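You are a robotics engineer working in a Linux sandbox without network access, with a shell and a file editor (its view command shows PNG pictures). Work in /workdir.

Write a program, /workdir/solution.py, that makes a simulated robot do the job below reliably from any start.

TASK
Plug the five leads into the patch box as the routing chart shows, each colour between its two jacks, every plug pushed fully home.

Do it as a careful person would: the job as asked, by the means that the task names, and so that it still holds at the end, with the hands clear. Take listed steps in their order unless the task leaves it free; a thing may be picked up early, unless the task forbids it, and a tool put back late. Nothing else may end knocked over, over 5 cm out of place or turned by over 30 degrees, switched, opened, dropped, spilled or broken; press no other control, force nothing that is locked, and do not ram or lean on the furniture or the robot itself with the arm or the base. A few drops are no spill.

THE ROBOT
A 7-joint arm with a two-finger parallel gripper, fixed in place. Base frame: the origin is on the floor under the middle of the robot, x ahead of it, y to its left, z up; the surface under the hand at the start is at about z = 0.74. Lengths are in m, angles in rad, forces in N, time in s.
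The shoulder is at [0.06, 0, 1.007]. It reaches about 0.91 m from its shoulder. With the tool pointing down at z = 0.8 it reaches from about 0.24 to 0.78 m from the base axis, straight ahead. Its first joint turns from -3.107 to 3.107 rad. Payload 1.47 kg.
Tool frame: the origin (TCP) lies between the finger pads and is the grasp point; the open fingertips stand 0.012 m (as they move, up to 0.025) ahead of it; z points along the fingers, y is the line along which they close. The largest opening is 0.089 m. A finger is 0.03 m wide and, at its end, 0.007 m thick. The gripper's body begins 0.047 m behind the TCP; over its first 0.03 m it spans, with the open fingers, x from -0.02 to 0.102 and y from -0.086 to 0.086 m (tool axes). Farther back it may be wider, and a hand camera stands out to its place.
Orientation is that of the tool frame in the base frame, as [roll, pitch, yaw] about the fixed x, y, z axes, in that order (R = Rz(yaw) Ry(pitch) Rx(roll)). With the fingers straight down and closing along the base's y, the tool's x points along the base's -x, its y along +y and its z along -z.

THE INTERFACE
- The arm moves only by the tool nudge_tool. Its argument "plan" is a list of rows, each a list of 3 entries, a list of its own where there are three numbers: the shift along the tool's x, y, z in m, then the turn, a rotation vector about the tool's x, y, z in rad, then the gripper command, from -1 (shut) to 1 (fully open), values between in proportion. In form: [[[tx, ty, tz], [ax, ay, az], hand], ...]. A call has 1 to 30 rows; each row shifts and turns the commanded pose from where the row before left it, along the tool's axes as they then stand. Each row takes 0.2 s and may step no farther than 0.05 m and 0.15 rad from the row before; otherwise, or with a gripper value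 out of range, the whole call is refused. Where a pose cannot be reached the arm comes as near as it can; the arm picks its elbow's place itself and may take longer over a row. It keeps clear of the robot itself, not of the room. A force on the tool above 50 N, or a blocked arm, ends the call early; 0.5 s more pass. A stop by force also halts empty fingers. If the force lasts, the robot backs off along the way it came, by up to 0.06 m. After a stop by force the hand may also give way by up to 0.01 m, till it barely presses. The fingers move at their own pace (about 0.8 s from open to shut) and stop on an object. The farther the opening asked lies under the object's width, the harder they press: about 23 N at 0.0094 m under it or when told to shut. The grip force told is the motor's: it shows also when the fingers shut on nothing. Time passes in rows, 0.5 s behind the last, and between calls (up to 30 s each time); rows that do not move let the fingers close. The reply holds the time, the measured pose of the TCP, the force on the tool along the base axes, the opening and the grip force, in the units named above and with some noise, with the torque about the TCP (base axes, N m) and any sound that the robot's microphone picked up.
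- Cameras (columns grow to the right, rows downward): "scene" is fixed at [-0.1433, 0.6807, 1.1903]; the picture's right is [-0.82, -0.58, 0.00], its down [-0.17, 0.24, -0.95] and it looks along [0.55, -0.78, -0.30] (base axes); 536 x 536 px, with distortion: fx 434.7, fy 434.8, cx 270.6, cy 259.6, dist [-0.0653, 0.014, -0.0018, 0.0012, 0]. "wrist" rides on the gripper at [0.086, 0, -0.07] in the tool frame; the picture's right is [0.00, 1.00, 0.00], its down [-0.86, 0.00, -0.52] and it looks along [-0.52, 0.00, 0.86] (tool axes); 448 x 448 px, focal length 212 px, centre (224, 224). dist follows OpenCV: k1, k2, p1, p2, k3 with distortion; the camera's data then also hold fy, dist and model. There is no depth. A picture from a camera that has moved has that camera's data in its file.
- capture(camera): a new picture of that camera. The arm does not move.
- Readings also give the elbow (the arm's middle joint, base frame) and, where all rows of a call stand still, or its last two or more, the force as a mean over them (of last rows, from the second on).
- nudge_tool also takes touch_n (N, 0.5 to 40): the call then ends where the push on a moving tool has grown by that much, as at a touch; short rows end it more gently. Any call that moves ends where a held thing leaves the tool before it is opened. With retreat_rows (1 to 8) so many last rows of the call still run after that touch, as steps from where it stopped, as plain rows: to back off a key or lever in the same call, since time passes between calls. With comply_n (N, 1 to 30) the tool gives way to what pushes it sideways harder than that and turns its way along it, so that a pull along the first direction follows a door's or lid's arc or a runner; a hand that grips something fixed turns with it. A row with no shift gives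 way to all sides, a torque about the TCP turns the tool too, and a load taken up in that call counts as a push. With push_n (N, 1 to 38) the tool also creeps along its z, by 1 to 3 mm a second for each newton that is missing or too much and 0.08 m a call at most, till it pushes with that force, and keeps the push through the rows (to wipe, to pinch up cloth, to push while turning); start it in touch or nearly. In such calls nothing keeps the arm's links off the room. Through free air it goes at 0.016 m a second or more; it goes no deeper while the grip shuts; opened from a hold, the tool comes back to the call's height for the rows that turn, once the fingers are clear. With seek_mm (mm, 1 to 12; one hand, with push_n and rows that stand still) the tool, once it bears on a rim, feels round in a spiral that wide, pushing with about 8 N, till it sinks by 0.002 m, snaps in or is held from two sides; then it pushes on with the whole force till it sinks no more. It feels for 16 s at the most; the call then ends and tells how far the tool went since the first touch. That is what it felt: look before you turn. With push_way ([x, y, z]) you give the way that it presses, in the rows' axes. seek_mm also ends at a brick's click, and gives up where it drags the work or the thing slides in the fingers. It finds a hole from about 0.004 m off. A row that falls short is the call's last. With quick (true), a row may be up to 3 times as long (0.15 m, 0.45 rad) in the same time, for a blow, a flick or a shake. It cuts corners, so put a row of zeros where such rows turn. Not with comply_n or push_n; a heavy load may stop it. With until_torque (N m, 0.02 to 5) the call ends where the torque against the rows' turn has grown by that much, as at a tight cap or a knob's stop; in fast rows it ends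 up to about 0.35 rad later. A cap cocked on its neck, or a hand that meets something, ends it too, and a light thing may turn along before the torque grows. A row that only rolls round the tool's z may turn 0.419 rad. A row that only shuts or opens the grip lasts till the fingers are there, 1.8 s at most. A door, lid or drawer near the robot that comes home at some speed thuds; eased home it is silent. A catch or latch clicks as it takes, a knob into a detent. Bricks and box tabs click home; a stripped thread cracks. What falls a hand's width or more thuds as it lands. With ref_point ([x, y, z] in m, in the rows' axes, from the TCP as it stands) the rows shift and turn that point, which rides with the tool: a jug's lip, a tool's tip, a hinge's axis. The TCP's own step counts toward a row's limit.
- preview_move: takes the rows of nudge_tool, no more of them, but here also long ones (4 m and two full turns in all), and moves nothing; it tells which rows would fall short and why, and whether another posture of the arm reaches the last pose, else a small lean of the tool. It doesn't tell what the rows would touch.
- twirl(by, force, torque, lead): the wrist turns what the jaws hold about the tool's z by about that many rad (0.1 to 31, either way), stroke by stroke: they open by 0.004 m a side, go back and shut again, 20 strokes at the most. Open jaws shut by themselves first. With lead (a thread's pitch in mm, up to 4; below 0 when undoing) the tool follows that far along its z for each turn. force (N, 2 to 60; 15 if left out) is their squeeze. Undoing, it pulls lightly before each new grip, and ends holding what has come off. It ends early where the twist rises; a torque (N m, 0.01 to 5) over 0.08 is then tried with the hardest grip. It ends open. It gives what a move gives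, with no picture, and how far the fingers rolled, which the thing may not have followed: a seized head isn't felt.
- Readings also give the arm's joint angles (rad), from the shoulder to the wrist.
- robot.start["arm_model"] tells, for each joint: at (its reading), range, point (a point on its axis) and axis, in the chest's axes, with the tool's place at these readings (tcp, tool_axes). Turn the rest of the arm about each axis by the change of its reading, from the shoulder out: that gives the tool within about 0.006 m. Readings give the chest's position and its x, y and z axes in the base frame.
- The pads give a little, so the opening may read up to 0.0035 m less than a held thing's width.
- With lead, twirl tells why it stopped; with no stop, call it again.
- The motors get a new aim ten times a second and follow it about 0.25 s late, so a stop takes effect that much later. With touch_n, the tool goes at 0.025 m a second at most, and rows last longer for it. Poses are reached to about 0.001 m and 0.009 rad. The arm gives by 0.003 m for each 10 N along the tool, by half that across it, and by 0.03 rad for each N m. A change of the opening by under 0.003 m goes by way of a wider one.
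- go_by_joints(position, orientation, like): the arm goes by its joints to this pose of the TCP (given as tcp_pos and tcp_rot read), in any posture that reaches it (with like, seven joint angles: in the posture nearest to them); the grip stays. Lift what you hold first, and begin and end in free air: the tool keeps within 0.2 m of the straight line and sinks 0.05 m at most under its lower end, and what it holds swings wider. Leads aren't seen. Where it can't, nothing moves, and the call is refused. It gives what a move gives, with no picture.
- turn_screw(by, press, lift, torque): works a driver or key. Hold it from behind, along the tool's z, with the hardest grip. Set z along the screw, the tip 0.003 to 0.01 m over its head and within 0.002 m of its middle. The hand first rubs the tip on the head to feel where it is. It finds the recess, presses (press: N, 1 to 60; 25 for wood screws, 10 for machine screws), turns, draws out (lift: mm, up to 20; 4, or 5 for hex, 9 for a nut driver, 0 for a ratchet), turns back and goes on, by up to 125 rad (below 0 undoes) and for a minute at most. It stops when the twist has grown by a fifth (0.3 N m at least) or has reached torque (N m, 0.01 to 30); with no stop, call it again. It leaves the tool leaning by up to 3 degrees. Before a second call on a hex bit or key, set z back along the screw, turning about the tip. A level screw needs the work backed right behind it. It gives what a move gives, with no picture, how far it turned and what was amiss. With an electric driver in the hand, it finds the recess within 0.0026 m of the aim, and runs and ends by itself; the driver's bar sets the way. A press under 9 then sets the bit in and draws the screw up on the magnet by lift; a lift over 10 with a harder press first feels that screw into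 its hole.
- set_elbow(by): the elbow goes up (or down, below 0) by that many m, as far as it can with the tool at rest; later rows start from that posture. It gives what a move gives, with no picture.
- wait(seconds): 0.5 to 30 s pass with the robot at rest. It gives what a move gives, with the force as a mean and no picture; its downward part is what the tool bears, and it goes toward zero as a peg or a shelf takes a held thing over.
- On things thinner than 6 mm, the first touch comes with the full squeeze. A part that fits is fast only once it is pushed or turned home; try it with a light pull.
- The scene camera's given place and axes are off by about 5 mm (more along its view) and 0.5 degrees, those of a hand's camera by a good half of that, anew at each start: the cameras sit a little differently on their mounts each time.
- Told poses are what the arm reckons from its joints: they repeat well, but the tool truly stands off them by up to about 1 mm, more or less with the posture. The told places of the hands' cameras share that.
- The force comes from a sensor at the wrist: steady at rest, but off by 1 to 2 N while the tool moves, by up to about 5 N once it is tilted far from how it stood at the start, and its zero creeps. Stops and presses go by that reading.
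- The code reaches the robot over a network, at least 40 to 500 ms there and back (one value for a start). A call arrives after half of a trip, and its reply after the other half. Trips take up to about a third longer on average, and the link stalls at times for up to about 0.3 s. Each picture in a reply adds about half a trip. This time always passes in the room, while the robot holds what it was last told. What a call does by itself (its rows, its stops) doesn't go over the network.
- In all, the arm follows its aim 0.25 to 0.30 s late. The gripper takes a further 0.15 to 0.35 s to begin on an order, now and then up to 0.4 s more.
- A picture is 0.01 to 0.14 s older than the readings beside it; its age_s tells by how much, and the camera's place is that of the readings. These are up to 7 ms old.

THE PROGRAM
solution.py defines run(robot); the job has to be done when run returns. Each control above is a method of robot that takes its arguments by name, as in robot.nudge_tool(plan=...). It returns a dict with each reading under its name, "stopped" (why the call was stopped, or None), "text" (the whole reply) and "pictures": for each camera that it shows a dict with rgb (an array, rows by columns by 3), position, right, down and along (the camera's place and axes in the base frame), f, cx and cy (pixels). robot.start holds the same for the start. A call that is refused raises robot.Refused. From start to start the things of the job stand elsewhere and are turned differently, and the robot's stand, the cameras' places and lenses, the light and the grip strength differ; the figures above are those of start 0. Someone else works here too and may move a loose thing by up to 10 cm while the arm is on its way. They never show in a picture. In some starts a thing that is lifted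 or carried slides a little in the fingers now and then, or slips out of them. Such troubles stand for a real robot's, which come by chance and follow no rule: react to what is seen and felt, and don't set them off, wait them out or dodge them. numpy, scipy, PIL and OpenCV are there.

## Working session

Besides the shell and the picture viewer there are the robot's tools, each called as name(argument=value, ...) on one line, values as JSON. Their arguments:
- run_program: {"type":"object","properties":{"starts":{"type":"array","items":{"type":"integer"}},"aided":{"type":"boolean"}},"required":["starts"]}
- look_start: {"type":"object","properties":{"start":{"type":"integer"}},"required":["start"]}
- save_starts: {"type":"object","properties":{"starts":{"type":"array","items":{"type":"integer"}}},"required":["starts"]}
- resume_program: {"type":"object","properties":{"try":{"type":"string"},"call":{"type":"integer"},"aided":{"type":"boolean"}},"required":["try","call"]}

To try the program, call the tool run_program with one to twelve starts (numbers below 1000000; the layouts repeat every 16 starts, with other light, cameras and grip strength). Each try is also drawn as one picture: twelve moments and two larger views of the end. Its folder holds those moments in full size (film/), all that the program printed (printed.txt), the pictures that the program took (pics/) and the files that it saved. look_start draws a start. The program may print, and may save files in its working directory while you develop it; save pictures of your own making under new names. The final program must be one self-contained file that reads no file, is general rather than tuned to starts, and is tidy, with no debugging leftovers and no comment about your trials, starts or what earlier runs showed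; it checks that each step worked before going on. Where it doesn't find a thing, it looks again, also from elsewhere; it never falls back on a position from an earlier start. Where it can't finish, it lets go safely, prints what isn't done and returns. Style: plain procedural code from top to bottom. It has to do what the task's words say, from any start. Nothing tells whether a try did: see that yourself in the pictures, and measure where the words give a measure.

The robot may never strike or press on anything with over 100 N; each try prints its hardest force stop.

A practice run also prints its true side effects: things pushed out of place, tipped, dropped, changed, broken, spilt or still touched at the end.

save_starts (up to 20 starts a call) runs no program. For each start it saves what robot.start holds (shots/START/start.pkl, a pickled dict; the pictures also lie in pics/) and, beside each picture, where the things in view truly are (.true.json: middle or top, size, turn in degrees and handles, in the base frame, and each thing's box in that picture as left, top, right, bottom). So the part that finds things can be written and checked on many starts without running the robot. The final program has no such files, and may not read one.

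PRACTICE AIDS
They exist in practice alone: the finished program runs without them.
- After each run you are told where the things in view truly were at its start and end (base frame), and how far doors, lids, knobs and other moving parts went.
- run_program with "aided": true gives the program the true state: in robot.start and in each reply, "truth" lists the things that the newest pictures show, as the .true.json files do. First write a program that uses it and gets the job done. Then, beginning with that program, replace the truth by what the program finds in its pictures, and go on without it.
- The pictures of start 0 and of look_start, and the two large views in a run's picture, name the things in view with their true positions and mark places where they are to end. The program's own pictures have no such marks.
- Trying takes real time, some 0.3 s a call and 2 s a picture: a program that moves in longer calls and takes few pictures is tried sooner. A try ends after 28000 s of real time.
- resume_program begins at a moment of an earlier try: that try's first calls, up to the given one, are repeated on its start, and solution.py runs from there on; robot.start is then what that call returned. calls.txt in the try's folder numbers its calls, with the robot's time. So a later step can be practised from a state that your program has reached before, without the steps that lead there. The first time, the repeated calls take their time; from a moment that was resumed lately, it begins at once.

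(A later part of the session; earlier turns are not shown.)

```bash
cd /workdir/dev; cat brief.py show.py inhand.py prof.py sym.py load.py; ls /workdir /workdir/runs; python3 brief.py 011 2>&1 | head -5; cd /workdir; cat runs/011_start224/out.txt | cut -c1-220 | head -60
```

```text
import sys,re,glob
for d in sorted(glob.glob('/workdir/runs/'+sys.argv[1]+'*')):
    print('==',d.split('/')[-1]); line=''
    for l in open(d+'/out.txt'):
        l=l.rstrip(); m=re.match(r'\s*(\d+)s c(\d+) p(\d+) (\S+) (.*)',l)
        if not m: print(l[:200]); continue
        t,c,p,k,rest=m.groups()
        g=lambda n:(re.search(n+r'=(\[[^\]]*\]|\([^)]*\)|\S+)',rest) or [0,''])[1]
        mm=lambda n:'%.1f'%(1e3*float(g(n)))
        if k=='step': print(line); line='%ss c%s p%s %s'%(t,c,p,rest[6:-1].replace(' ',''))
        elif k=='take': line+=' take%.2f'%float(g('flat_score'))
        elif k=='spot': line+=' spot%s r%s%s'%(str([round(x,2) for x in eval(g('local'))]).replace(' ',''),g('room')[:5],' TW' if g('twisted')=='True' else '')
        elif k=='boxcheck': line+=' box%s'%g('agreeing')
        elif k in('push1','seek'): line+=' %s %s'%(k,mm('short'))
        elif k=='push2': line+=' p2 %s s%s'%(mm('short'),g('snaps'))
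        elif k=='seated': s=eval(g('seating')); line+=' seat%.1f/%.2f'%(1e3*s[0],s[1])
        else: line+='\n      c%s p%s %s %s'%(c,p,k,rest[:170])
    print(line)
import pickle,sys,numpy as np
L,job=pickle.load(open(f'/workdir/runs/{sys.argv[1]}/log.pkl','rb'))
a,b=int(sys.argv[2]),int(sys.argv[3])
for e in L:
    if e['kind']=='move' and a<=e['call']<=b:
        r=e['reading']; t=r['text']
        print(e['call'],'t%.0f'%r['time'],'n',e['rows'],e['opts'] or '','p',r['tcp_pos'],'r',r['tcp_rot'],'F',r['ft_force'],'w',r['gripper_width'],'j7',r['joint angles'][6],(r['stopped'] or '')[:40], t.partition('heard')[2][:20].strip())
    if e['kind']=='pic' and a<=e['call']<=b: print(e['call'],'pic',e['n'],e['by'])
exec(open('/workdir/dev/load.py').read())
np.set_printoptions(precision=1,suppress=True,linewidth=200)
def true_inhand(e,col):
    r=e['reading']; p=np.array(r['tcp_pos']); R=Rotation.from_euler('xyz',r['tcp_rot']).as_matrix()
    ps=[(c,d) for c,d in tplugs(e['truth'],col) if np.linalg.norm(c-p)<0.05 and d is not None]
    if not ps: return None
    c,d=min(ps,key=lambda q:np.linalg.norm(q[0]-p))
    return c,d,R.T@(c-0.012*d-p),R.T@d
if __name__=='__main__':
  for run in sorted(glob.glob('/workdir/runs/'+sys.argv[1]+'*')):
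    L,job=pickle.load(open(run+'/log.pkl','rb')); print(run[-12:])
    tb=next(tbox(e['truth']) for e in L if e['kind']=='pic' and tbox(e['truth']))
    print(' box err',1e3*to_frame(tb,job.box.origin),'%.1f deg'%np.degrees(job.box.heading-tb.heading))
    line=''
    for e in L:
        if e['kind']=='step': col,jack=e['step']; print(line); line='%-6s%s'%(col,jack); n=0
        if e['kind']=='pic' and e['by'] in('do_step','plug_in') and e['reading']['gripper_width']<0.016:
            t=true_inhand(e,col); n+=1
            if not t: line+=' | none'; continue
            c,d,m,dl=t
            if n!=2: line+=' | x%.1f z%.1f up%.1f yaw%.1f'%(1e3*m[0],1e3*m[2],np.degrees(-dl[2]),np.degrees(dl[1]))
            if n==3: line+=' | tip-jack %s'%(1e3*(to_frame(tb,c+0.041*d)-jack_local(jack)))
        if e['kind']=='push1': line+=' push1 %.0f'%(1e3*e['short'])
    print(line)
exec(open('/workdir/dev/inhand.py').read().split("if __name__")[0])
def edges(view,colour,pos,axes):
    goal=np.array(TINTS[colour])-TINTS['grey']
    vivid=((view.chroma-view.wood-TINTS['grey'])@goal/(goal@goal)).astype(np.float32)
    s,y=np.meshgrid(np.arange(-0.04,0.075,0.00025),np.arange(-0.014,0.01401,0.00025),indexing='ij')
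    def strip(img,up): return sample(view,img,pos+np.dstack([-GRIP_BACK-s,y,np.full_like(s,GRIP_ABOVE-up)])@axes.T)
    side=strip(vivid,0); mid=np.abs(s[:,0]-0.004)<0.013
    prof=cv2.GaussianBlur(side[mid].mean(0)[None],(0,0),1.5)[0]; g=np.gradient(prof); w=26
    c=np.argmax(g[:-2*w]-g[2*w:])+w; lat=y[0,c]
    top=strip(vivid,BARREL_RADIUS)[:,c-8:c+9].mean(1); top=cv2.GaussianBlur(top[None],(0,0),2)[0]
    k=np.arange(len(top)); cs=np.r_[0,np.cumsum(top)]; n=12
    step=np.zeros(len(top)); step[n:-n]=(2*cs[k[n:-n]]-cs[k[n:-n]-n]-cs[k[n:-n]+n])/n
    S=s[:,0]; fr=S[np.argmax(np.where((S>0.003)&(S<0.04),step,-9))]; re=S[np.argmin(np.where((S>-0.03)&(S<fr-0.02),step,9))]
    return lat,re+0.017,fr-0.017
if __name__=='__main__':
  for run in sorted(glob.glob('/workdir/runs/'+sys.argv[1]+'*')):
    L,job=pickle.load(open(run+'/log.pkl','rb')); print(run[-12:]); line=''
    for e in L:
        if e['kind']=='step': col,jack=e['step']; print(line); line='%-6s%s'%(col,jack); n=0
        if e['kind']=='pic' and e['by'] in('do_step','plug_in') and e['reading']['gripper_width']<0.016:
            n+=1; r=e['reading']; p=np.array(r['tcp_pos']); R=Rotation.from_euler('xyz',r['tcp_rot']).as_matrix()
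            v=make_view(e['pic'],e['mount'],e['wood'])
            line+=' | %s'%(1e3*np.array(edges(v,col,p,R)))
            if n==3:
                c,d,m,dl=true_inhand(e,col); line+=' true x%.1f z%.1f up%.0f'%(-1e3*m[0]-2,19.7-1e3*m[2],np.degrees(-dl[2]))
                nut=[px for j,px in find_nuts(v,e['box'],0.007) if j==jack]
                if nut:
                    w=ray(v,nut[0]); u=ahead(e['box'].heading); M=from_frame(e['box'],jack_local(jack)); P=v.position+w*((M-v.position)@u)/(w@u)
                    line+=' nut %s'%(1e3*(to_frame(e['box'],P)-jack_local(jack))[1:])
        if e['kind']=='push1': line+=' p%.0f'%(1e3*e['short'])
    print(line)
exec(open('/workdir/dev/inhand.py').read().split("if __name__")[0])
def finger_middle(view):
    band=np.abs(cv2.Sobel(cv2.GaussianBlur(view.light,(0,0),1),cv2.CV_32F,1,0))[FINGER_ROW+6:FINGER_ROW+50,124:324]
    match=np.sum([np.convolve(row,row) for row in band],axis=0)
    peak=170+np.argmax(match[170:230]); a,b,c=match[peak-1:peak+2]
    return 124+(peak+0.5*(a-c)/(a-2*b+c))/2
for run in sorted(glob.glob('/workdir/runs/011*')):
    L,job=pickle.load(open(run+'/log.pkl','rb')); out=[]; 
    for e in L:
        if e['kind']=='pic' and e['by'] in('look_down_at','measure_box','locate_box'):
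            v=make_view(e['pic'],job.mount,e['wood']); r=e['reading']; p=np.array(r['tcp_pos']); R=Rotation.from_euler('xyz',r['tcp_rot']).as_matrix()
            c=finger_middle(v); out.append('%s%.1f'%(e['by'][2],c))
            pred=project(v,p+0.015*R[:,2])[0]
    print(run[-12:],'pred %.1f'%pred,' '.join(out[:22]))
import pickle, glob, json, time, sys, os
sys.path.insert(0,'/workdir/dev')
for f in ['head','motion','vision','survey','work']:
    if os.path.exists(f'/workdir/dev/{f}.py'): exec(open(f'/workdir/dev/{f}.py').read())
from mont import mont
def tbox(T):
    for t in T:
        if t['name']=='patch box':
            h=np.radians(t['yaw']+90); return SimpleNamespace(origin=np.append(np.array(t['centre'])[:2]-0.1*ahead(h)[:2],0.74),heading=h)
def tplugs(T, col):
    out = []
    lead = [t for t in T if t['name'] == col + ' lead']
    for t in T:
        if t['name'] == col + ' plug':
            c = np.array(t['centre']); d = None
            if lead:
                cs = np.array(lead[0]['corners']); k = np.argmin(np.abs(np.linalg.norm(cs - c, axis=1) - 0.039)); d = c - cs[k]; d /= np.linalg.norm(d)
            out.append((c, d))
    return out
/workdir:
__pycache__
dev
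pics
runs
shots
solution.py
start0
v

/workdir/runs:
002_start8
003_start2
004_start2
005_start2
006_start2
007_start102
007_start104
007_start105
007_start107
007_start109
007_start110
007_start96
007_start99
008_start208
008_start209
008_start211
008_start212
008_start213
008_start214
008_start217
008_start218
008_start219
008_start221
008_start222
008_start223
009_start224
009_start226
009_start232
010_start225
011_start224
011_start226
011_start229
011_start232
012_start224
012_start226
== 011_start224

30s c22 p9 yellow,(0,5) take0.91 spot[-0.11,0.1] r0.112 box10 push1 29.4
      c47 p15 STOP pos=(0.3707, -0.0152, 0.7873) why=stopped in row 5: it sank and bears again, or is held from two sides; the commanded pose is now the measured one seek -0.7 seat-0.5/0.87
88s c51 p16 yellow,(1,6) take0.94 box4 push1 29.7
   30s c22 p9 step step=(yellow, (0, 5))
   40s c29 p12 take colour=yellow first=[0.3928, -0.2038, 0.7463, 1.5624, 0.0] free=[0.3928, -0.2028, 0.7446, 1.5568, -0.0022] free_score=0.9096 flat=[0.3928, -0.2035, 0.7463, 1.5575, 0.0] flat_score=0.9120
   46s c33 p13 spot spot=[0.295, 0.185, 0.7398] local=[-0.1109, 0.1003] room=0.1120 span=0.2005 twisted=False heading=1.7210
   70s c42 p14 boxcheck agreeing=10 shift=[-0.0001, -0.0, 0.0] turn=0.0006
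   79s c46 p15 push1 short=0.0294
   79s c47 p15 STOP pos=(0.3707, -0.0152, 0.7873) why=stopped in row 5: it sank and bears again, or is held from two sides; the commanded pose is now the measured one
   84s c47 p15 seek short=-0.0007
   88s c51 p16 seated jack=(0, 5) seating=(-0.0005, 0.8662)
   88s c51 p16 step step=(yellow, (1, 6))
   98s c56 p18 take colour=yellow first=[0.2619, 0.1684, 0.7463, 1.317, 0.0] free=[0.2622, 0.1679, 0.7478, 1.3297, -0.0731] free_score=0.9334 flat=[0.2623, 0.1684, 0.7463, 1.3191, 0.0] flat_score=0.9358
  109s c63 p20 boxcheck agreeing=4 shift=[0.0001, 0.0001, 0.0] turn=-0.0000
  118s c68 p21 push1 short=0.0297
  118s c69 p21 STOP pos=(0.4371, -0.0669, 0.8391) why=stopped in row 5: it sank and bears again, or is held from two sides; the commanded pose is now the measured one
  121s c69 p21 seek short=0.0101
  124s c70 p21 push2 short=-0.0000 snaps=1 force=(0.2000, -0.8000, -3.5000)
  128s c74 p22 seated jack=(1, 6) seating=(-0.0010, 0.8750)
  128s c74 p22 step step=(orange, (0, 0))
  136s c80 p25 take colour=orange first=[0.2823, -0.0575, 0.7463, 1.8985, 0.0] free=[0.2823, -0.057, 0.7455, 1.9032, -0.0641] free_score=0.9342 flat=[0.2826, -0.0579, 0.7463, 1.901, 0.0] flat_score=0.9128
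  142s c84 p26 spot spot=[0.315, 0.425, 0.7398] local=[-0.1042, 0.341] room=0.1330 span=0.1999 twisted=False heading=1.6873
  170s c95 p27 boxcheck agreeing=8 shift=[-0.0001, 0.0, 0.0] turn=-0.0003
  179s c99 p28 push1 short=0.0296
  179s c100 p28 STOP pos=(0.3793, 0.2247, 0.7871) why=stopped in row 5: it sank and bears again, or is held from two sides; the commanded pose is now the measured one
  184s c100 p28 seek short=0.0039
  186s c101 p28 push2 short=0.0011 snaps=1 force=(0.7000, 0.5000, -3.1000)
  190s c105 p29 seated jack=(0, 0) seating=(-0.0005, 0.9337)
  190s c105 p29 step step=(red, (0, 1))
  205s c112 p32 take colour=red first=[0.3618, -0.1671, 0.7463, 1.516, 0.0] free=[0.3616, -0.1672, 0.7471, 1.5188, -0.0018] free_score=0.9392 flat=[0.3617, -0.1666, 0.7463, 1.5128, 0.0] flat_score=0.9424
  211s c116 p33 spot spot=[0.41, 0.36, 0.7398] local=[-0.0057, 0.2814] room=0.0710 span=0.1962 twisted=False heading=1.1818
  240s c127 p34 boxcheck agreeing=7 shift=[-0.0004, -0.0, 0.0] turn=0.0012
  249s c131 p35 push1 short=0.0286
  249s c132 p35 STOP pos=(0.3786, 0.1766, 0.7873) why=stopped in row 5: it sank and bears again, or is held from two sides; the commanded pose is now the measured one
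  253s c132 p35 seek short=0.0020
  256s c133 p35 push2 short=-0.0017 snaps=1 force=(1.3000, 1.3000, -5.1000)
  260s c137 p36 seated jack=(0, 1) seating=(-0.0010, 0.9565)
  260s c137 p36 step step=(red, (1, 3))
  272s c143 p38 take colour=red first=[0.393, 0.3792, 0.7463, 0.8458, 0.0] free=[0.393, 0.3787, 0.7477, 0.8394, -0.0268] free_score=0.9199 flat=[0.3935, 0.3793, 0.7463, 0.8376, 0.0] flat_score=0.9320
  284s c150 p40 boxcheck agreeing=7 shift=[-0.0002, -0.0, 0.0] turn=-0.0002
  292s c154 p41 push1 short=0.0113
  296s c155 p41 push2 short=-0.0002 snaps=1 force=(-0.7000, 0.3000, -0.3000)
  299s c159 p42 seated jack=(1, 3) seating=(-0.0010, 0.9157)
  299s c159 p42 step step=(orange, (1, 1))
  320s c168 p44 take colour=orange first=[0.36, 0.419, 0.7463, 0.4554, 0.0] free=[0.3599, 0.419, 0.7467, 0.4527, -0.0415] free_score=0.9421 flat=[0.3601, 0.4192, 0.7463, 0.4453, 0.0] flat_score=0.9431
  332s c176 p46 boxcheck agreeing=6 shift=[-0.0, -0.0001, 0.0] turn=0.0001
  341s c180 p47 push1 short=0.0114
  344s c181 p47 push2 short=-0.0002 snaps=1 force=(-1.2000, 0.3000, 0.2000)
  348s c185 p48 seated jack=(1, 1) seating=(-0.0005, 0.8457)
  348s c185 p48 step step=(blue, (0, 2))
  365s c194 p51 take colour=blue first=[0.4714, -0.1837, 0.7463, 1.5242, 0.0] free=[0.4714, -0.1816, 0.7428, 1.5497, 0.034] free_score=0.8475 flat=[0.4715, -0.1836, 0.7463, 1.5547, 0.0] flat_score=0.8534
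  371s c198 p52 spot spot=[0.385, -0.185, 0.7398] local=[-0.0006, -0.2642] room=0.0739 span=0.3198 twisted=False heading=-1.4073
  394s c207 p53 boxcheck agreeing=6 shift=[0.0002, -0.0001, 0.0] turn=-0.0008
  403s c211 p54 push1 short=0.0300
  403s c212 p54 STOP pos=(0.3754, 0.1287, 0.7875) why=stopped in row 5: it sank and bears again, or is held from two sides; the commanded pose is now the measured one
  408s c212 p54 seek short=0.0025
  410s c213 p54 push2 short=-0.0001 snaps=1 force=(0.4000, -0.1000, -3.0000)
  414s c217 p55 seated jack=(0, 2) seating=(-0.0010, 0.8824)
  414s c217 p55 step step=(blue, (1, 0))
  419s c221 p57 take colour=blue first=[0.3833, -0.1868, 0.7463, 5.3524, 0.0] free=[0.3834, -0.1866, 0.7469, 5.3456, -0.0745] free_score=0.8686 flat=[0.3837, -0.1865, 0.7463, 5.3424, 0.0] flat_score=0.8645
  432s c228 p59 boxcheck agreeing=3 shift=[0.0003, -0.0003, 0.0] turn=-0.0007
  439s c232 p60 push1 short=0.0274
  439s c233 p60 STOP pos=(0.4458, 0.2209, 0.8411) why=stopped in row 5: it sank and bears again, or is held from two sides; the commanded pose is now the measured one
```

View /workdir/start0/pics/000_scene.png

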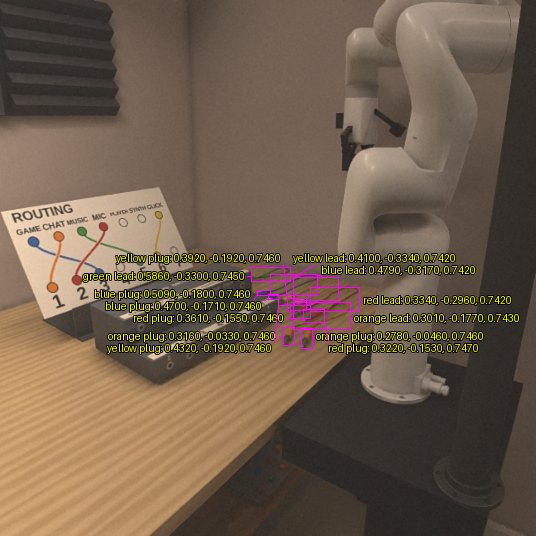

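```bash
cd /workdir; ls runs/011_start224 runs/011_start224/film; cat dev/entrypics.py dev/mont.py; python3 dev/brief.py 011 | grep -v STOP | cut -c1-200; python3 dev/prof.py 011 | cut -c1-220
```

```text
runs/011_start224:
calls.txt
film
film.png
log.pkl
out.txt
pics
printed.txt
solution.py

runs/011_start224/film:
00_0s.png
01_26s.png
02_54s.png
03_84s.png
04_117s.png
05_150s.png
06_189s.png
07_240s.png
08_299s.png
09_379s.png
10_471s.png
11_569s.png
exec(open('/workdir/dev/load.py').read())
ims=[]
for run,idx in [('011_start224',[0,2,6,7]),('011_start232',[2,5]),('011_start226',[0,6])]:
    L,job=pickle.load(open(f'/workdir/runs/{run}/log.pkl','rb')); k=-1
    for e in L:
        if e['kind']=='step': k+=1; n=0
        if e['kind']=='pic' and e['by']=='plug_in':
            n+=1
            if k in idx: ims.append((n,e['pic']['rgb'][225:375,174:274,::-1].copy()))
mont([i for n,i in ims if n==1]+[i for n,i in ims if n==2],'/workdir/v/entry.png',8,2.4)
import sys,cv2,numpy as np
def mont(files,out,cols=3,scale=1.0,crop=None,label=True):
    ims=[]
    for f in files:
        im=cv2.imread(f) if isinstance(f,str) else f
        if crop: im=im[crop[1]:crop[3],crop[0]:crop[2]]
        im=cv2.resize(im,None,fx=scale,fy=scale,interpolation=cv2.INTER_CUBIC if scale>=1 else cv2.INTER_AREA)
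        if isinstance(f,str) and label: cv2.putText(im,f.split('/')[-1][:-4],(3,14),0,0.45,(255,255,255),1)
        ims.append(im)
    h=max(i.shape[0] for i in ims);w=max(i.shape[1] for i in ims)
    ims=[cv2.copyMakeBorder(i,0,h-i.shape[0],0,w-i.shape[1],0) for i in ims]
    while len(ims)%cols: ims.append(ims[0]*0)
    cv2.imwrite(out,np.vstack([np.hstack(ims[r:r+cols]) for r in range(0,len(ims),cols)]))
if __name__=='__main__':
    mont(sys.argv[4:],sys.argv[1],int(sys.argv[2]),float(sys.argv[3]))
== 011_start224

30s c22 p9 yellow,(0,5) take0.91 spot[-0.11,0.1] r0.112 box10 push1 29.4
88s c51 p16 yellow,(1,6) take0.94 box4 push1 29.7
128s c74 p22 orange,(0,0) take0.91 spot[-0.1,0.34] r0.133 box8 push1 29.6
190s c105 p29 red,(0,1) take0.94 spot[-0.01,0.28] r0.071 box7 push1 28.6
260s c137 p36 red,(1,3) take0.93 box7 push1 11.3 p2 -0.2 s1 seat-1.0/0.92
299s c159 p42 orange,(1,1) take0.94 box6 push1 11.4 p2 -0.2 s1 seat-0.5/0.85
348s c185 p48 blue,(0,2) take0.85 spot[-0.0,-0.26] r0.073 box6 push1 30.0
414s c217 p55 blue,(1,0) take0.86 box3 push1 27.4
455s c239 p61 green,(0,4) take0.97 spot[0.08,-0.32] r0.121 box3 push1 27.9
522s c272 p68 green,(1,2) take0.95 box3 push1 9.8 p2 -3.3 s1 seat-2.5/0.91
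== 011_start226

31s c22 p9 red,(0,1) take0.93 spot[-0.06,-0.16] r0.058 box10 push1 28.6
86s c49 p16 red,(1,3) take0.93 box6 push1 14.7 p2 -1.9 s1 seat-1.0/0.92
119s c69 p22 orange,(0,0) take0.94 spot[-0.07,-0.08] r0.071 box6 push1 28.5
188s c103 p29 orange,(1,1) take0.92 box5 push1 10.4 p2 -1.6 s1 seat0.0/0.91
238s c128 p35 yellow,(0,5) take0.92 spot[-0.11,-0.29] r0.076 box6 push1 26.5
301s c161 p42 yellow,(1,6) take0.90 box3 push1 11.0 p2 -0.7 s1 seat-0.5/0.87
342s c182 p48 blue,(0,2) take0.85 spot[-0.04,-0.27] r0.082 box5 push1 28.2
412s c214 p55 blue,(1,0) take0.86 box2
      c230 p59 sound what=: thud stops so far: 1, the hardest at 50 N
      c232 p59 FAILED step=(blue, (1, 0))
== 011_start229

42s c23 p9 red,(0,1) take0.95 spot[0.06,0.34] r0.120 box10 push1 10.2 p2 -1.7 s1 seat-1.5/0.95
113s c56 p16 red,(1,3) take0.94 box9 push1 14.6 p2 5.9 s0 p2 -2.5 s1 seat-1.0/0.93
160s c79 p22 orange,(0,0) take0.91 spot[-0.09,-0.06] r0.076 box7 push1 25.2
219s c108 p29 orange,(1,1) take0.94 box5 push1 26.6
257s c129 p35 yellow,(0,5) take0.91 spot[-0.11,-0.29] r0.095 box6 push1 26.8
322s c160 p42 yellow,(1,6) take0.91 box4 push1 27.2
366s c184 p48 blue,(0,2) take0.86 spot[-0.0,-0.26] r0.070 box6 push1 15.1 p2 9.1 s0 p2 2.0 s0 seat1.5/0.95
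437s c216 p55 blue,(1,0) take0.84 box2
      c232 p59 FAILED step=(blue, (1, 0))
== 011_start232

35s c22 p9 red,(0,1) take0.96 spot[-0.03,-0.22] r0.050 box10 push1 26.8
99s c52 p16 red,(1,3) take0.96 box11 push1 10.6 p2 -1.4 s1 seat-1.5/0.93
136s c72 p22 orange,(0,0) take0.92 spot[-0.03,0.34] r0.120 box7 push1 29.1
216s c103 p29 orange,(1,1) take0.95 box8 push1 10.1 p2 -2.2 s1 seat-1.0/0.82
269s c126 p35 yellow,(0,5) take0.91 spot[0.07,-0.3] r0.105 box6 push1 26.3
344s c159 p42 yellow,(1,6) take0.91 box6 push1 9.1 p2 -3.0 s1 seat-1.0/0.82
379s c179 p48 blue,(0,2) take0.87 spot[0.01,-0.26] r0.068 box6 push1 27.0
456s c214 p55 blue,(1,0) take0.92 box3 push1 10.0 p2 -1.9 s1 seat-1.5/0.91
496s c234 p61 green,(0,4) take0.97 spot[0.09,-0.32] r0.119 box2
      c259 p66 FAILED step=(green, (0, 4))
011_start224

yellow(0, 5) | [-1.  -3.5 -2. ] | [-1.2 -2.5 -0.2] | [ 0.8 -2.7 -0.2] true x-1.0 z-0.9 up-0 nut [-0.2  0.1] p29
yellow(1, 6) | [-1.2 -2.5 -0.5] | [ 1.5 -1.7  0.8] | [ 1.5 -1.7  1. ] true x-0.1 z-0.8 up-0 nut [-0.1  0. ] p30
orange(0, 0) | [-1.  -1.7  0.5] | [-1.  -0.5  2.3] | [-1.2 -0.5  2.5] true x1.3 z-0.9 up1 nut [0.1 0. ] p30
red   (0, 1) | [-1.  -4.  -2.5] | [-1.  -3.  -0.5] | [-1.2 -2.5  0.3] true x-0.6 z-1.8 up1 nut [-0.1 -0.1] p29
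red   (1, 3) | [-0.5 -3.   0. ] | [-1.2 -1.5  1.5] | [-0.2 -1.5  1.8] true x-1.1 z0.6 up0 nut [ 0.2 -0.1] p11
orange(1, 1) | [-0.5 -3.2  0.5] | [-0.5 -2.5  1. ] | [ 0.  -2.5  1. ] true x-1.2 z-0.1 up2 nut [-0.2 -0.1] p11
blue  (0, 2) | [-1.  -2.2 -0.7] | [-0.7 -1.   1.5] | [-1.5 -1.5  1. ] true x0.3 z-0.7 up-0 nut [-0.2  0. ] p30
blue  (1, 0) | [0.8 1.  0. ] | [-0.7  0.8  0. ] | [0.  0.8 0.3] true x-2.7 z2.8 up-7 nut [0.  0.2] p27
green (0, 4) | [-0.7 -3.2 -2. ] | [-0.2 -2.2  0. ] | [ 0.  -2.5  0.3] true x-1.2 z-0.2 up1 nut [0.6 0.3] p28
green (1, 2) | [ 1.  -3.5 -1.2] | [-0.7 -3.5 -1.2] | [ 0.5 -3.7 -1.2] true x-2.3 z-0.7 up-0 nut [0.5 0.8] p10
011_start226

red   (0, 1) | [ 0.3 -1.7 -0.2] | [-1.  -2.   0.8] | [-1.5 -1.7  1. ] true x1.3 z1.1 up-0 nut [-0.1 -0.1] p29
red   (1, 3) | [-1.2 -2.2  0.3] | [-1.2 -4.  -1.2] | [-1.2 -4.  -1.2] true x-0.8 z0.5 up0 nut [-0.1  0. ] p15
orange(0, 0) | [ 0.  -1.7 -0.2] | [-1.2 -1.7  1. ] | [-1.7 -1.7  1.3] true x1.7 z0.5 up-0 nut [-0.3 -0.2] p28
orange(1, 1) | [-2.  -2.7 -0.2] | [-1.5 -4.  -1.2] | [-0.7 -4.  -1. ] true x-0.9 z0.1 up-0 nut [ 0.1 -0.1] p10
yellow(0, 5) | [ 0.3 -3.  -1.5] | [-1.  -4.  -1.2] | [-1.2 -3.5 -0.7] true x-1.0 z0.2 up0 nut [-0.4 -0.1] p27
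yellow(1, 6) | [-0.7 -2.5 -0.2] | [-1.2 -3.  -0.2] | [-1.  -3.5 -1. ] true x0.4 z0.1 up0 nut [-0.1 -0.8] p11
blue  (0, 2) | [ 0.5 -1.7 -0.7] | [-1.  -2.5  0.5] | [-1.  -2.5  0.3] true x0.6 z-0.0 up-0 nut [-0. -0.] p28
blue  (1, 0) | [-1.2  0.  -0.5] | [-1.7 -1.7 -2.2]
011_start229

red   (0, 1) | [ 0.3 -3.  -1.5] | [-0.2 -4.  -1. ] | [-0.5 -4.7 -1.2] true x-0.3 z-0.2 up2 nut [-0.2  0.4] p10
red   (1, 3) | [-0.2 -5.  -2.7] | [-0.2 -5.2 -2.5] | [ 0.  -5.2 -2.2] true x-1.3 z0.1 up-0 nut [-0.2 -0.1] p15
orange(0, 0) | [ 0.  -2.7 -0.5] | [-0.5 -4.  -1. ] | [-0.5 -3.7 -0.7] true x-0.1 z-0.3 up0 nut [-0.   0.5] p25
orange(1, 1) | [-1.  -3.   0.3] | [-0.5 -4.2 -1.2] | [-0.5 -4.2 -1. ] true x-0.2 z-0.5 up0 nut [-0.4  0.7] p27
yellow(0, 5) | [ 0.5 -3.2 -2. ] | [ 0.  -4.  -1.2] | [ 0.  -4.2 -1.2] true x0.0 z-0.6 up-0 nut [-0.3 -0. ] p27
yellow(1, 6) | [-0.7 -4.  -1.2] | [ 0.5 -5.2 -2.7] | [-0.5 -5.  -2.5] true x-0.8 z-1.7 up-0 nut [-0.3  0.5] p27
blue  (0, 2) | [ 0.5 -2.7 -1. ] | [-0.2 -3.5 -0.7] | [-0.2 -3.5 -0.5] true x-0.2 z0.0 up0 nut [0.1 0.5] p15
blue  (1, 0) | [-1.2  1.8 -0.2] | [-0.5  1.3 -0.5]
011_start232

red   (0, 1) | [ 1.3 -3.5 -1.2] | [ 0.  -4.5 -1.7] | [ 0.  -4.2 -1.2] true x0.1 z0.1 up0 nut [ 0.3 -0.1] p27
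red   (1, 3) | [-0.7 -2.2  1. ] | [ 0.  -3.2 -0.2] | [ 0.3 -3.   0.3] true x0.2 z0.7 up0 nut [0.4 0.1] p11
orange(0, 0) | [ 1.  -2.5 -0.5] | [-0.2 -3.5  4. ] | [ 0.  -4.   3.5] true x0.6 z1.8 up8 p29
orange(1, 1) | [ 0.8 -4.5 -1.5] | [-0.2 -4.  -1. ] | [ 0.  -3.5 -0.5] true x-0.8 z1.5 up0 nut [ 0.4 -0.2] p10
yellow(0, 5) | [ 1.  -3.7 -1.2] | [ 0.  -4.  -1.2] | [ 0.5 -4.2 -1.5] true x-0.1 z-0.7 up2 nut [0.4 0.5] p26
yellow(1, 6) | [-0.7 -3.7 -0.7] | [-1.  -4.2 -1. ] | [-0.7 -4.5 -1.5] true x-1.4 z0.3 up0 nut [0.4 0.3] p9
blue  (0, 2) | [ 1.3 -2.2 -0.2] | [ 0.5 -3.7 -1. ] | [ 0.3 -3.  -0.5] true x1.0 z-0.3 up0 nut [0.1 0.1] p27
blue  (1, 0) | [-1.  -4.  -1.5] | [ 0.  -5.  -2.5] | [ 0.3 -4.7 -2. ] true x-0.6 z0.4 up1 nut [ 0.2 -0.4] p10
green (0, 4) | [ 1.8 -4.7 -2.7] | [ 0.8 -4.5 -2. ]
```

```bash
cd /workdir; grep -l "hardest" runs/00[78]*/printed.txt runs/00[789]*/out.txt runs/01*/out.txt 2>/dev/null; grep -H "STOP" runs/00[789]*/out.txt runs/01[01]*/out.txt 2>/dev/null | grep -v "sank" | cut -c1-250; ls runs/008_start208; tail -30 runs/012_start224/solution.py; cat runs/012_start224/printed.txt | head -20
```

```text
runs/009_start224/out.txt
runs/011_start226/out.txt
runs/009_start224/out.txt:  142s c82 p28 STOP pos=(0.4485, -0.0676, 0.8763) why=stopped in row 4: the held thing left the tool; the commanded pose is now the measured one
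runs/009_start224/out.txt: 1252s c878 p43 STOP pos=(0.3763, -0.3381, 1.2075) why=stopped in row 2: the force on the tool passed its limit at 58 N (the readings are from after the stop); the commanded pose is now the measured one
runs/009_start224/out.txt: 1449s c1020 p52 STOP pos=(0.2786, -0.3834, 0.9331) why=stopped in row 12: the force on the tool passed its limit at 50 N (the readings are from after the stop); the commanded pose is now the measured one
runs/009_start224/out.txt: 1571s c1098 p59 STOP pos=(0.0063, -0.3819, 0.8534) why=stopped in row 9: the force on the tool passed its limit at 50 N (the readings are from after the stop); the commanded pose is now the measured one
runs/009_start226/out.txt:  689s c460 p55 STOP pos=(0.5927, 0.1035, 0.8677) why=stopped in row 9: the force on the tool passed its limit at 50 N (the readings are from after the stop); the commanded pose is now the measured one
runs/011_start226/out.txt:   10s c7 p2 STOP pos=(0.3104, -0.0009, 0.7644) why=stopped in row 17: the force on the tool passed its limit at 50 N (the readings are from after the stop); the commanded pose is now the measured one
calls.txt
film
film.png
log.pkl
out.txt
pics
printed.txt
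solution.py
        if measure_box(job):
            return
    raise Stuck("the jacks were not found")


def new_job(robot):
    job = SimpleNamespace(robot=robot, reading=robot.start, opening=FULL_OPENING, heard=0, mount=np.zeros(6), wood=None,
                          table=ROUGH_TABLE, felt=False, desk=np.zeros((0, 2)), wall=AREA_Y[0], box=None, chart=None,
                          routing={}, filled=set(), laid=set(), crossed={}, loose={colour: [] for colour in COLOURS},
                          setbacks=dict.fromkeys(COLOURS, 0), shunned=[], room=None)
    job.pos, job.axes = measured(job)
    return job

def run(robot):
    job = new_job(robot)
    out = open('out.txt', 'w')
    rng = np.random.default_rng(1)
    for opening, step, mode in [(0.0, 0.003, 't'), (0.0, 0.0012, 't'), (0.028, 0.003, 't'), (0.028, 0.0012, 't'), (0.0, 0.0012, 'p'), (0.028, 0.0012, 'p')]:
        job.opening = opening; res = []
        for k in range(8):
            spot = np.array([0.31 + rng.uniform(-0.01, 0.01), rng.uniform(0, 0.1), 0.765])
            travel(job, spot + 0.008 * UP + rng.uniform(0, 0.002) * UP, polar(spot)[1] + 0.3)
            if mode == 't':
                slide(job, spot - 0.012 * UP, step=step, touch_n=3)
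            else:
                slide(job, spot - 0.004 * UP, step=step)
            r = job.reading
            res.append('%.1f/%.0f%s' % (1e3 * (r['tcp_pos'][2] - 0.765), r['ft_force'][2], '!' + r['stopped'].partition('limit at')[2][:4] if 'limit' in (r['stopped'] or '') else ''))
            slide(job, job.pos + 0.012 * UP)
        out.write('%s %s %s %s\n' % (opening, step, mode, ' '.join(res))); out.flush()
```

```bash
cd /workdir; python3 dev/show.py 011_start229 200 216; echo; python3 dev/show.py 011_start224 40 51; echo; python3 dev/show.py 011_start226 222 232
```

```text
200 t402 n 6  p [0.4863, -0.3077, 1.3152] r [-3.142, 0.599, 2.117] F [-0.4, 0.3, 0.3] w 0.0129 j7 -2.618  
201 t404 n 8  p [0.4865, -0.3075, 1.2555] r [3.14, 0.599, 2.117] F [-0.3, 0.2, 0.6] w 0.0129 j7 -2.543  
202 t406 n 3  p [0.4856, -0.3083, 1.2542] r [-3.141, 0.599, 2.119] F [-0.2, 0.2, 0.3] w 0.0129 j7 -2.543  
203 t408 n 10  p [0.4452, -0.2166, 1.1538] r [-3.136, 0.604, 2.232] F [-0.3, 0.0, 0.4] w 0.0129 j7 -2.381  
204 t413 n 21  p [0.3128, 0.0669, 0.8918] r [-3.138, 0.002, -2.943] F [-0.4, 0.2, 0.6] w 0.0129 j7 -2.93  
205 t415 n 3  p [0.3147, 0.0686, 0.8947] r [3.138, -0.003, -2.934] F [-0.4, 0.2, 0.6] w 0.0129 j7 -2.943  
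206 pic 53 plug_in
207 t420 n 20 {'touch_n': 5} p [0.3147, 0.068, 0.7975] r [3.138, -0.003, -2.934] F [-0.3, 0.3, 1.5] w 0.0129 j7 -2.95  
208 t422 n 6  p [0.3144, 0.0678, 0.7857] r [3.138, -0.003, -2.934] F [-0.3, 0.4, 1.5] w 0.0129 j7 -2.955  
209 pic 54 plug_in
210 t426 n 18 {'touch_n': 6} p [0.3401, 0.0739, 0.7855] r [3.138, -0.002, -2.932] F [2.2, 1.6, -0.7] w 0.0129 j7 -2.991 stopped in row 16: the force on the tool 
211 t429 n 21 {'touch_n': 15} p [0.3459, 0.0752, 0.7855] r [3.138, -0.005, -2.934] F [-1.0, 0.3, 0.9] w 0.0129 j7 -3.0 stopped in row 11: the force on the tool 
212 t432 n 17 {'touch_n': 21} p [0.3529, 0.0768, 0.7844] r [3.138, -0.014, -2.934] F [-0.7, 0.7, 0.1] w 0.0129 j7 -3.018 stopped in row 13: the force on the tool 
213 t434 n 1  p [0.3537, 0.0762, 0.7856] r [3.138, -0.002, -2.934] F [-0.4, 0.3, 0.7] w 0.0277 j7 -3.012  
214 t435 n 3  p [0.3535, 0.0765, 0.8054] r [3.138, 0.0, -2.934] F [-0.5, 0.2, 0.7] w 0.0277 j7 -2.99  
215 t437 n 3  p [0.3535, 0.0766, 0.8654] r [3.14, 0.0, -2.934] F [-0.6, -0.1, 0.7] w 0.0277 j7 -2.962  
216 pic 55 do_step

40 t66 n 11  p [0.3495, 0.1488, 1.1545] r [3.141, 0.604, -3.065] F [-0.5, 0.3, 0.1] w 0.0127 j7 -2.663  
41 t70 n 15  p [0.3283, -0.0136, 0.8943] r [-3.14, -0.002, 3.084] F [-0.1, 0.0, -0.2] w 0.0127 j7 -2.915  
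42 pic 14 plug_in
43 t75 n 20 {'touch_n': 5} p [0.3285, -0.0136, 0.7964] r [3.138, 0.003, 3.084] F [-0.3, 0.0, 0.3] w 0.0127 j7 -2.929  
44 t76 n 6  p [0.3289, -0.0137, 0.7846] r [3.138, 0.003, 3.084] F [-0.7, 0.2, 0.2] w 0.0127 j7 -2.937  
45 pic 15 plug_in
46 t79 n 17 {'touch_n': 6} p [0.3406, -0.0144, 0.7841] r [3.138, 0.005, 3.086] F [-1.0, 0.6, 0.7] w 0.0127 j7 -2.958 stopped in row 9: the force on the tool  
47 t84 n 5 {'push_n': 15, 'seek_mm': 6, 'push_way': [-1, 0, 0]} p [0.3707, -0.0152, 0.7873] r [3.138, -0.053, 3.088] F [-1.9, 0.7, 0.2] w 0.0127 j7 -3.054 stopped in row 5: it sank and bears agai : snap
stopped in ro
48 t85 n 1  p [0.3708, -0.0152, 0.7873] r [3.138, -0.053, 3.088] F [-0.5, 0.0, 0.1] w 0.0276 j7 -3.054  
49 t87 n 3  p [0.3707, -0.0152, 0.808] r [3.138, -0.051, 3.088] F [-0.5, -0.1, 0.2] w 0.0276 j7 -3.018  
50 t88 n 3  p [0.3703, -0.0155, 0.8677] r [3.138, -0.049, 3.088] F [-0.6, -0.4, 0.1] w 0.0276 j7 -2.969  
51 pic 16 do_step

222 pic 57 take_plug
223 t434 n 4  p [0.4304, -0.2345, 0.7854] r [-3.141, -0.003, 2.147] F [0.5, -0.3, -0.1] w 0.0276 j7 -2.979  
224 t437 n 13 {'touch_n': 4} p [0.4302, -0.2341, 0.7659] r [-3.141, -0.003, 2.147] F [0.4, 0.2, 0.1] w 0.0276 j7 -2.986  
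225 t438 n 1  p [0.4301, -0.2342, 0.7659] r [-3.141, -0.003, 2.147] F [0.3, 0.3, 0.5] w 0.0127 j7 -2.986  
226 pic 58 do_step
227 t440 n 7  p [0.43, -0.234, 0.8952] r [-3.141, -0.003, 2.147] F [0.0, 0.4, -0.3] w 0.0127 j7 -2.702  
228 t445 n 20  p [0.4325, 0.1709, 0.894] r [3.14, -0.005, -3.014] F [0.4, 0.2, 0.1] w 0.0127 j7 -2.822  
229 pic 59 plug_in
230 t447 n 1  p [0.4329, 0.1704, 0.8951] r [3.14, -0.005, -3.016] F [0.5, -0.2, 0.4] w 0.0276 j7 -2.822  : thud
stops so far:
231 t448 n 3  p [0.4332, 0.1706, 0.9144] r [3.14, -0.005, -3.016] F [0.5, 0.1, 0.0] w 0.0276 j7 -2.817  
232 t449 n 3  p [0.4329, 0.1703, 0.9745] r [3.14, -0.003, -3.016] F [0.2, 0.0, 0.4] w 0.0276 j7 -2.808  
```

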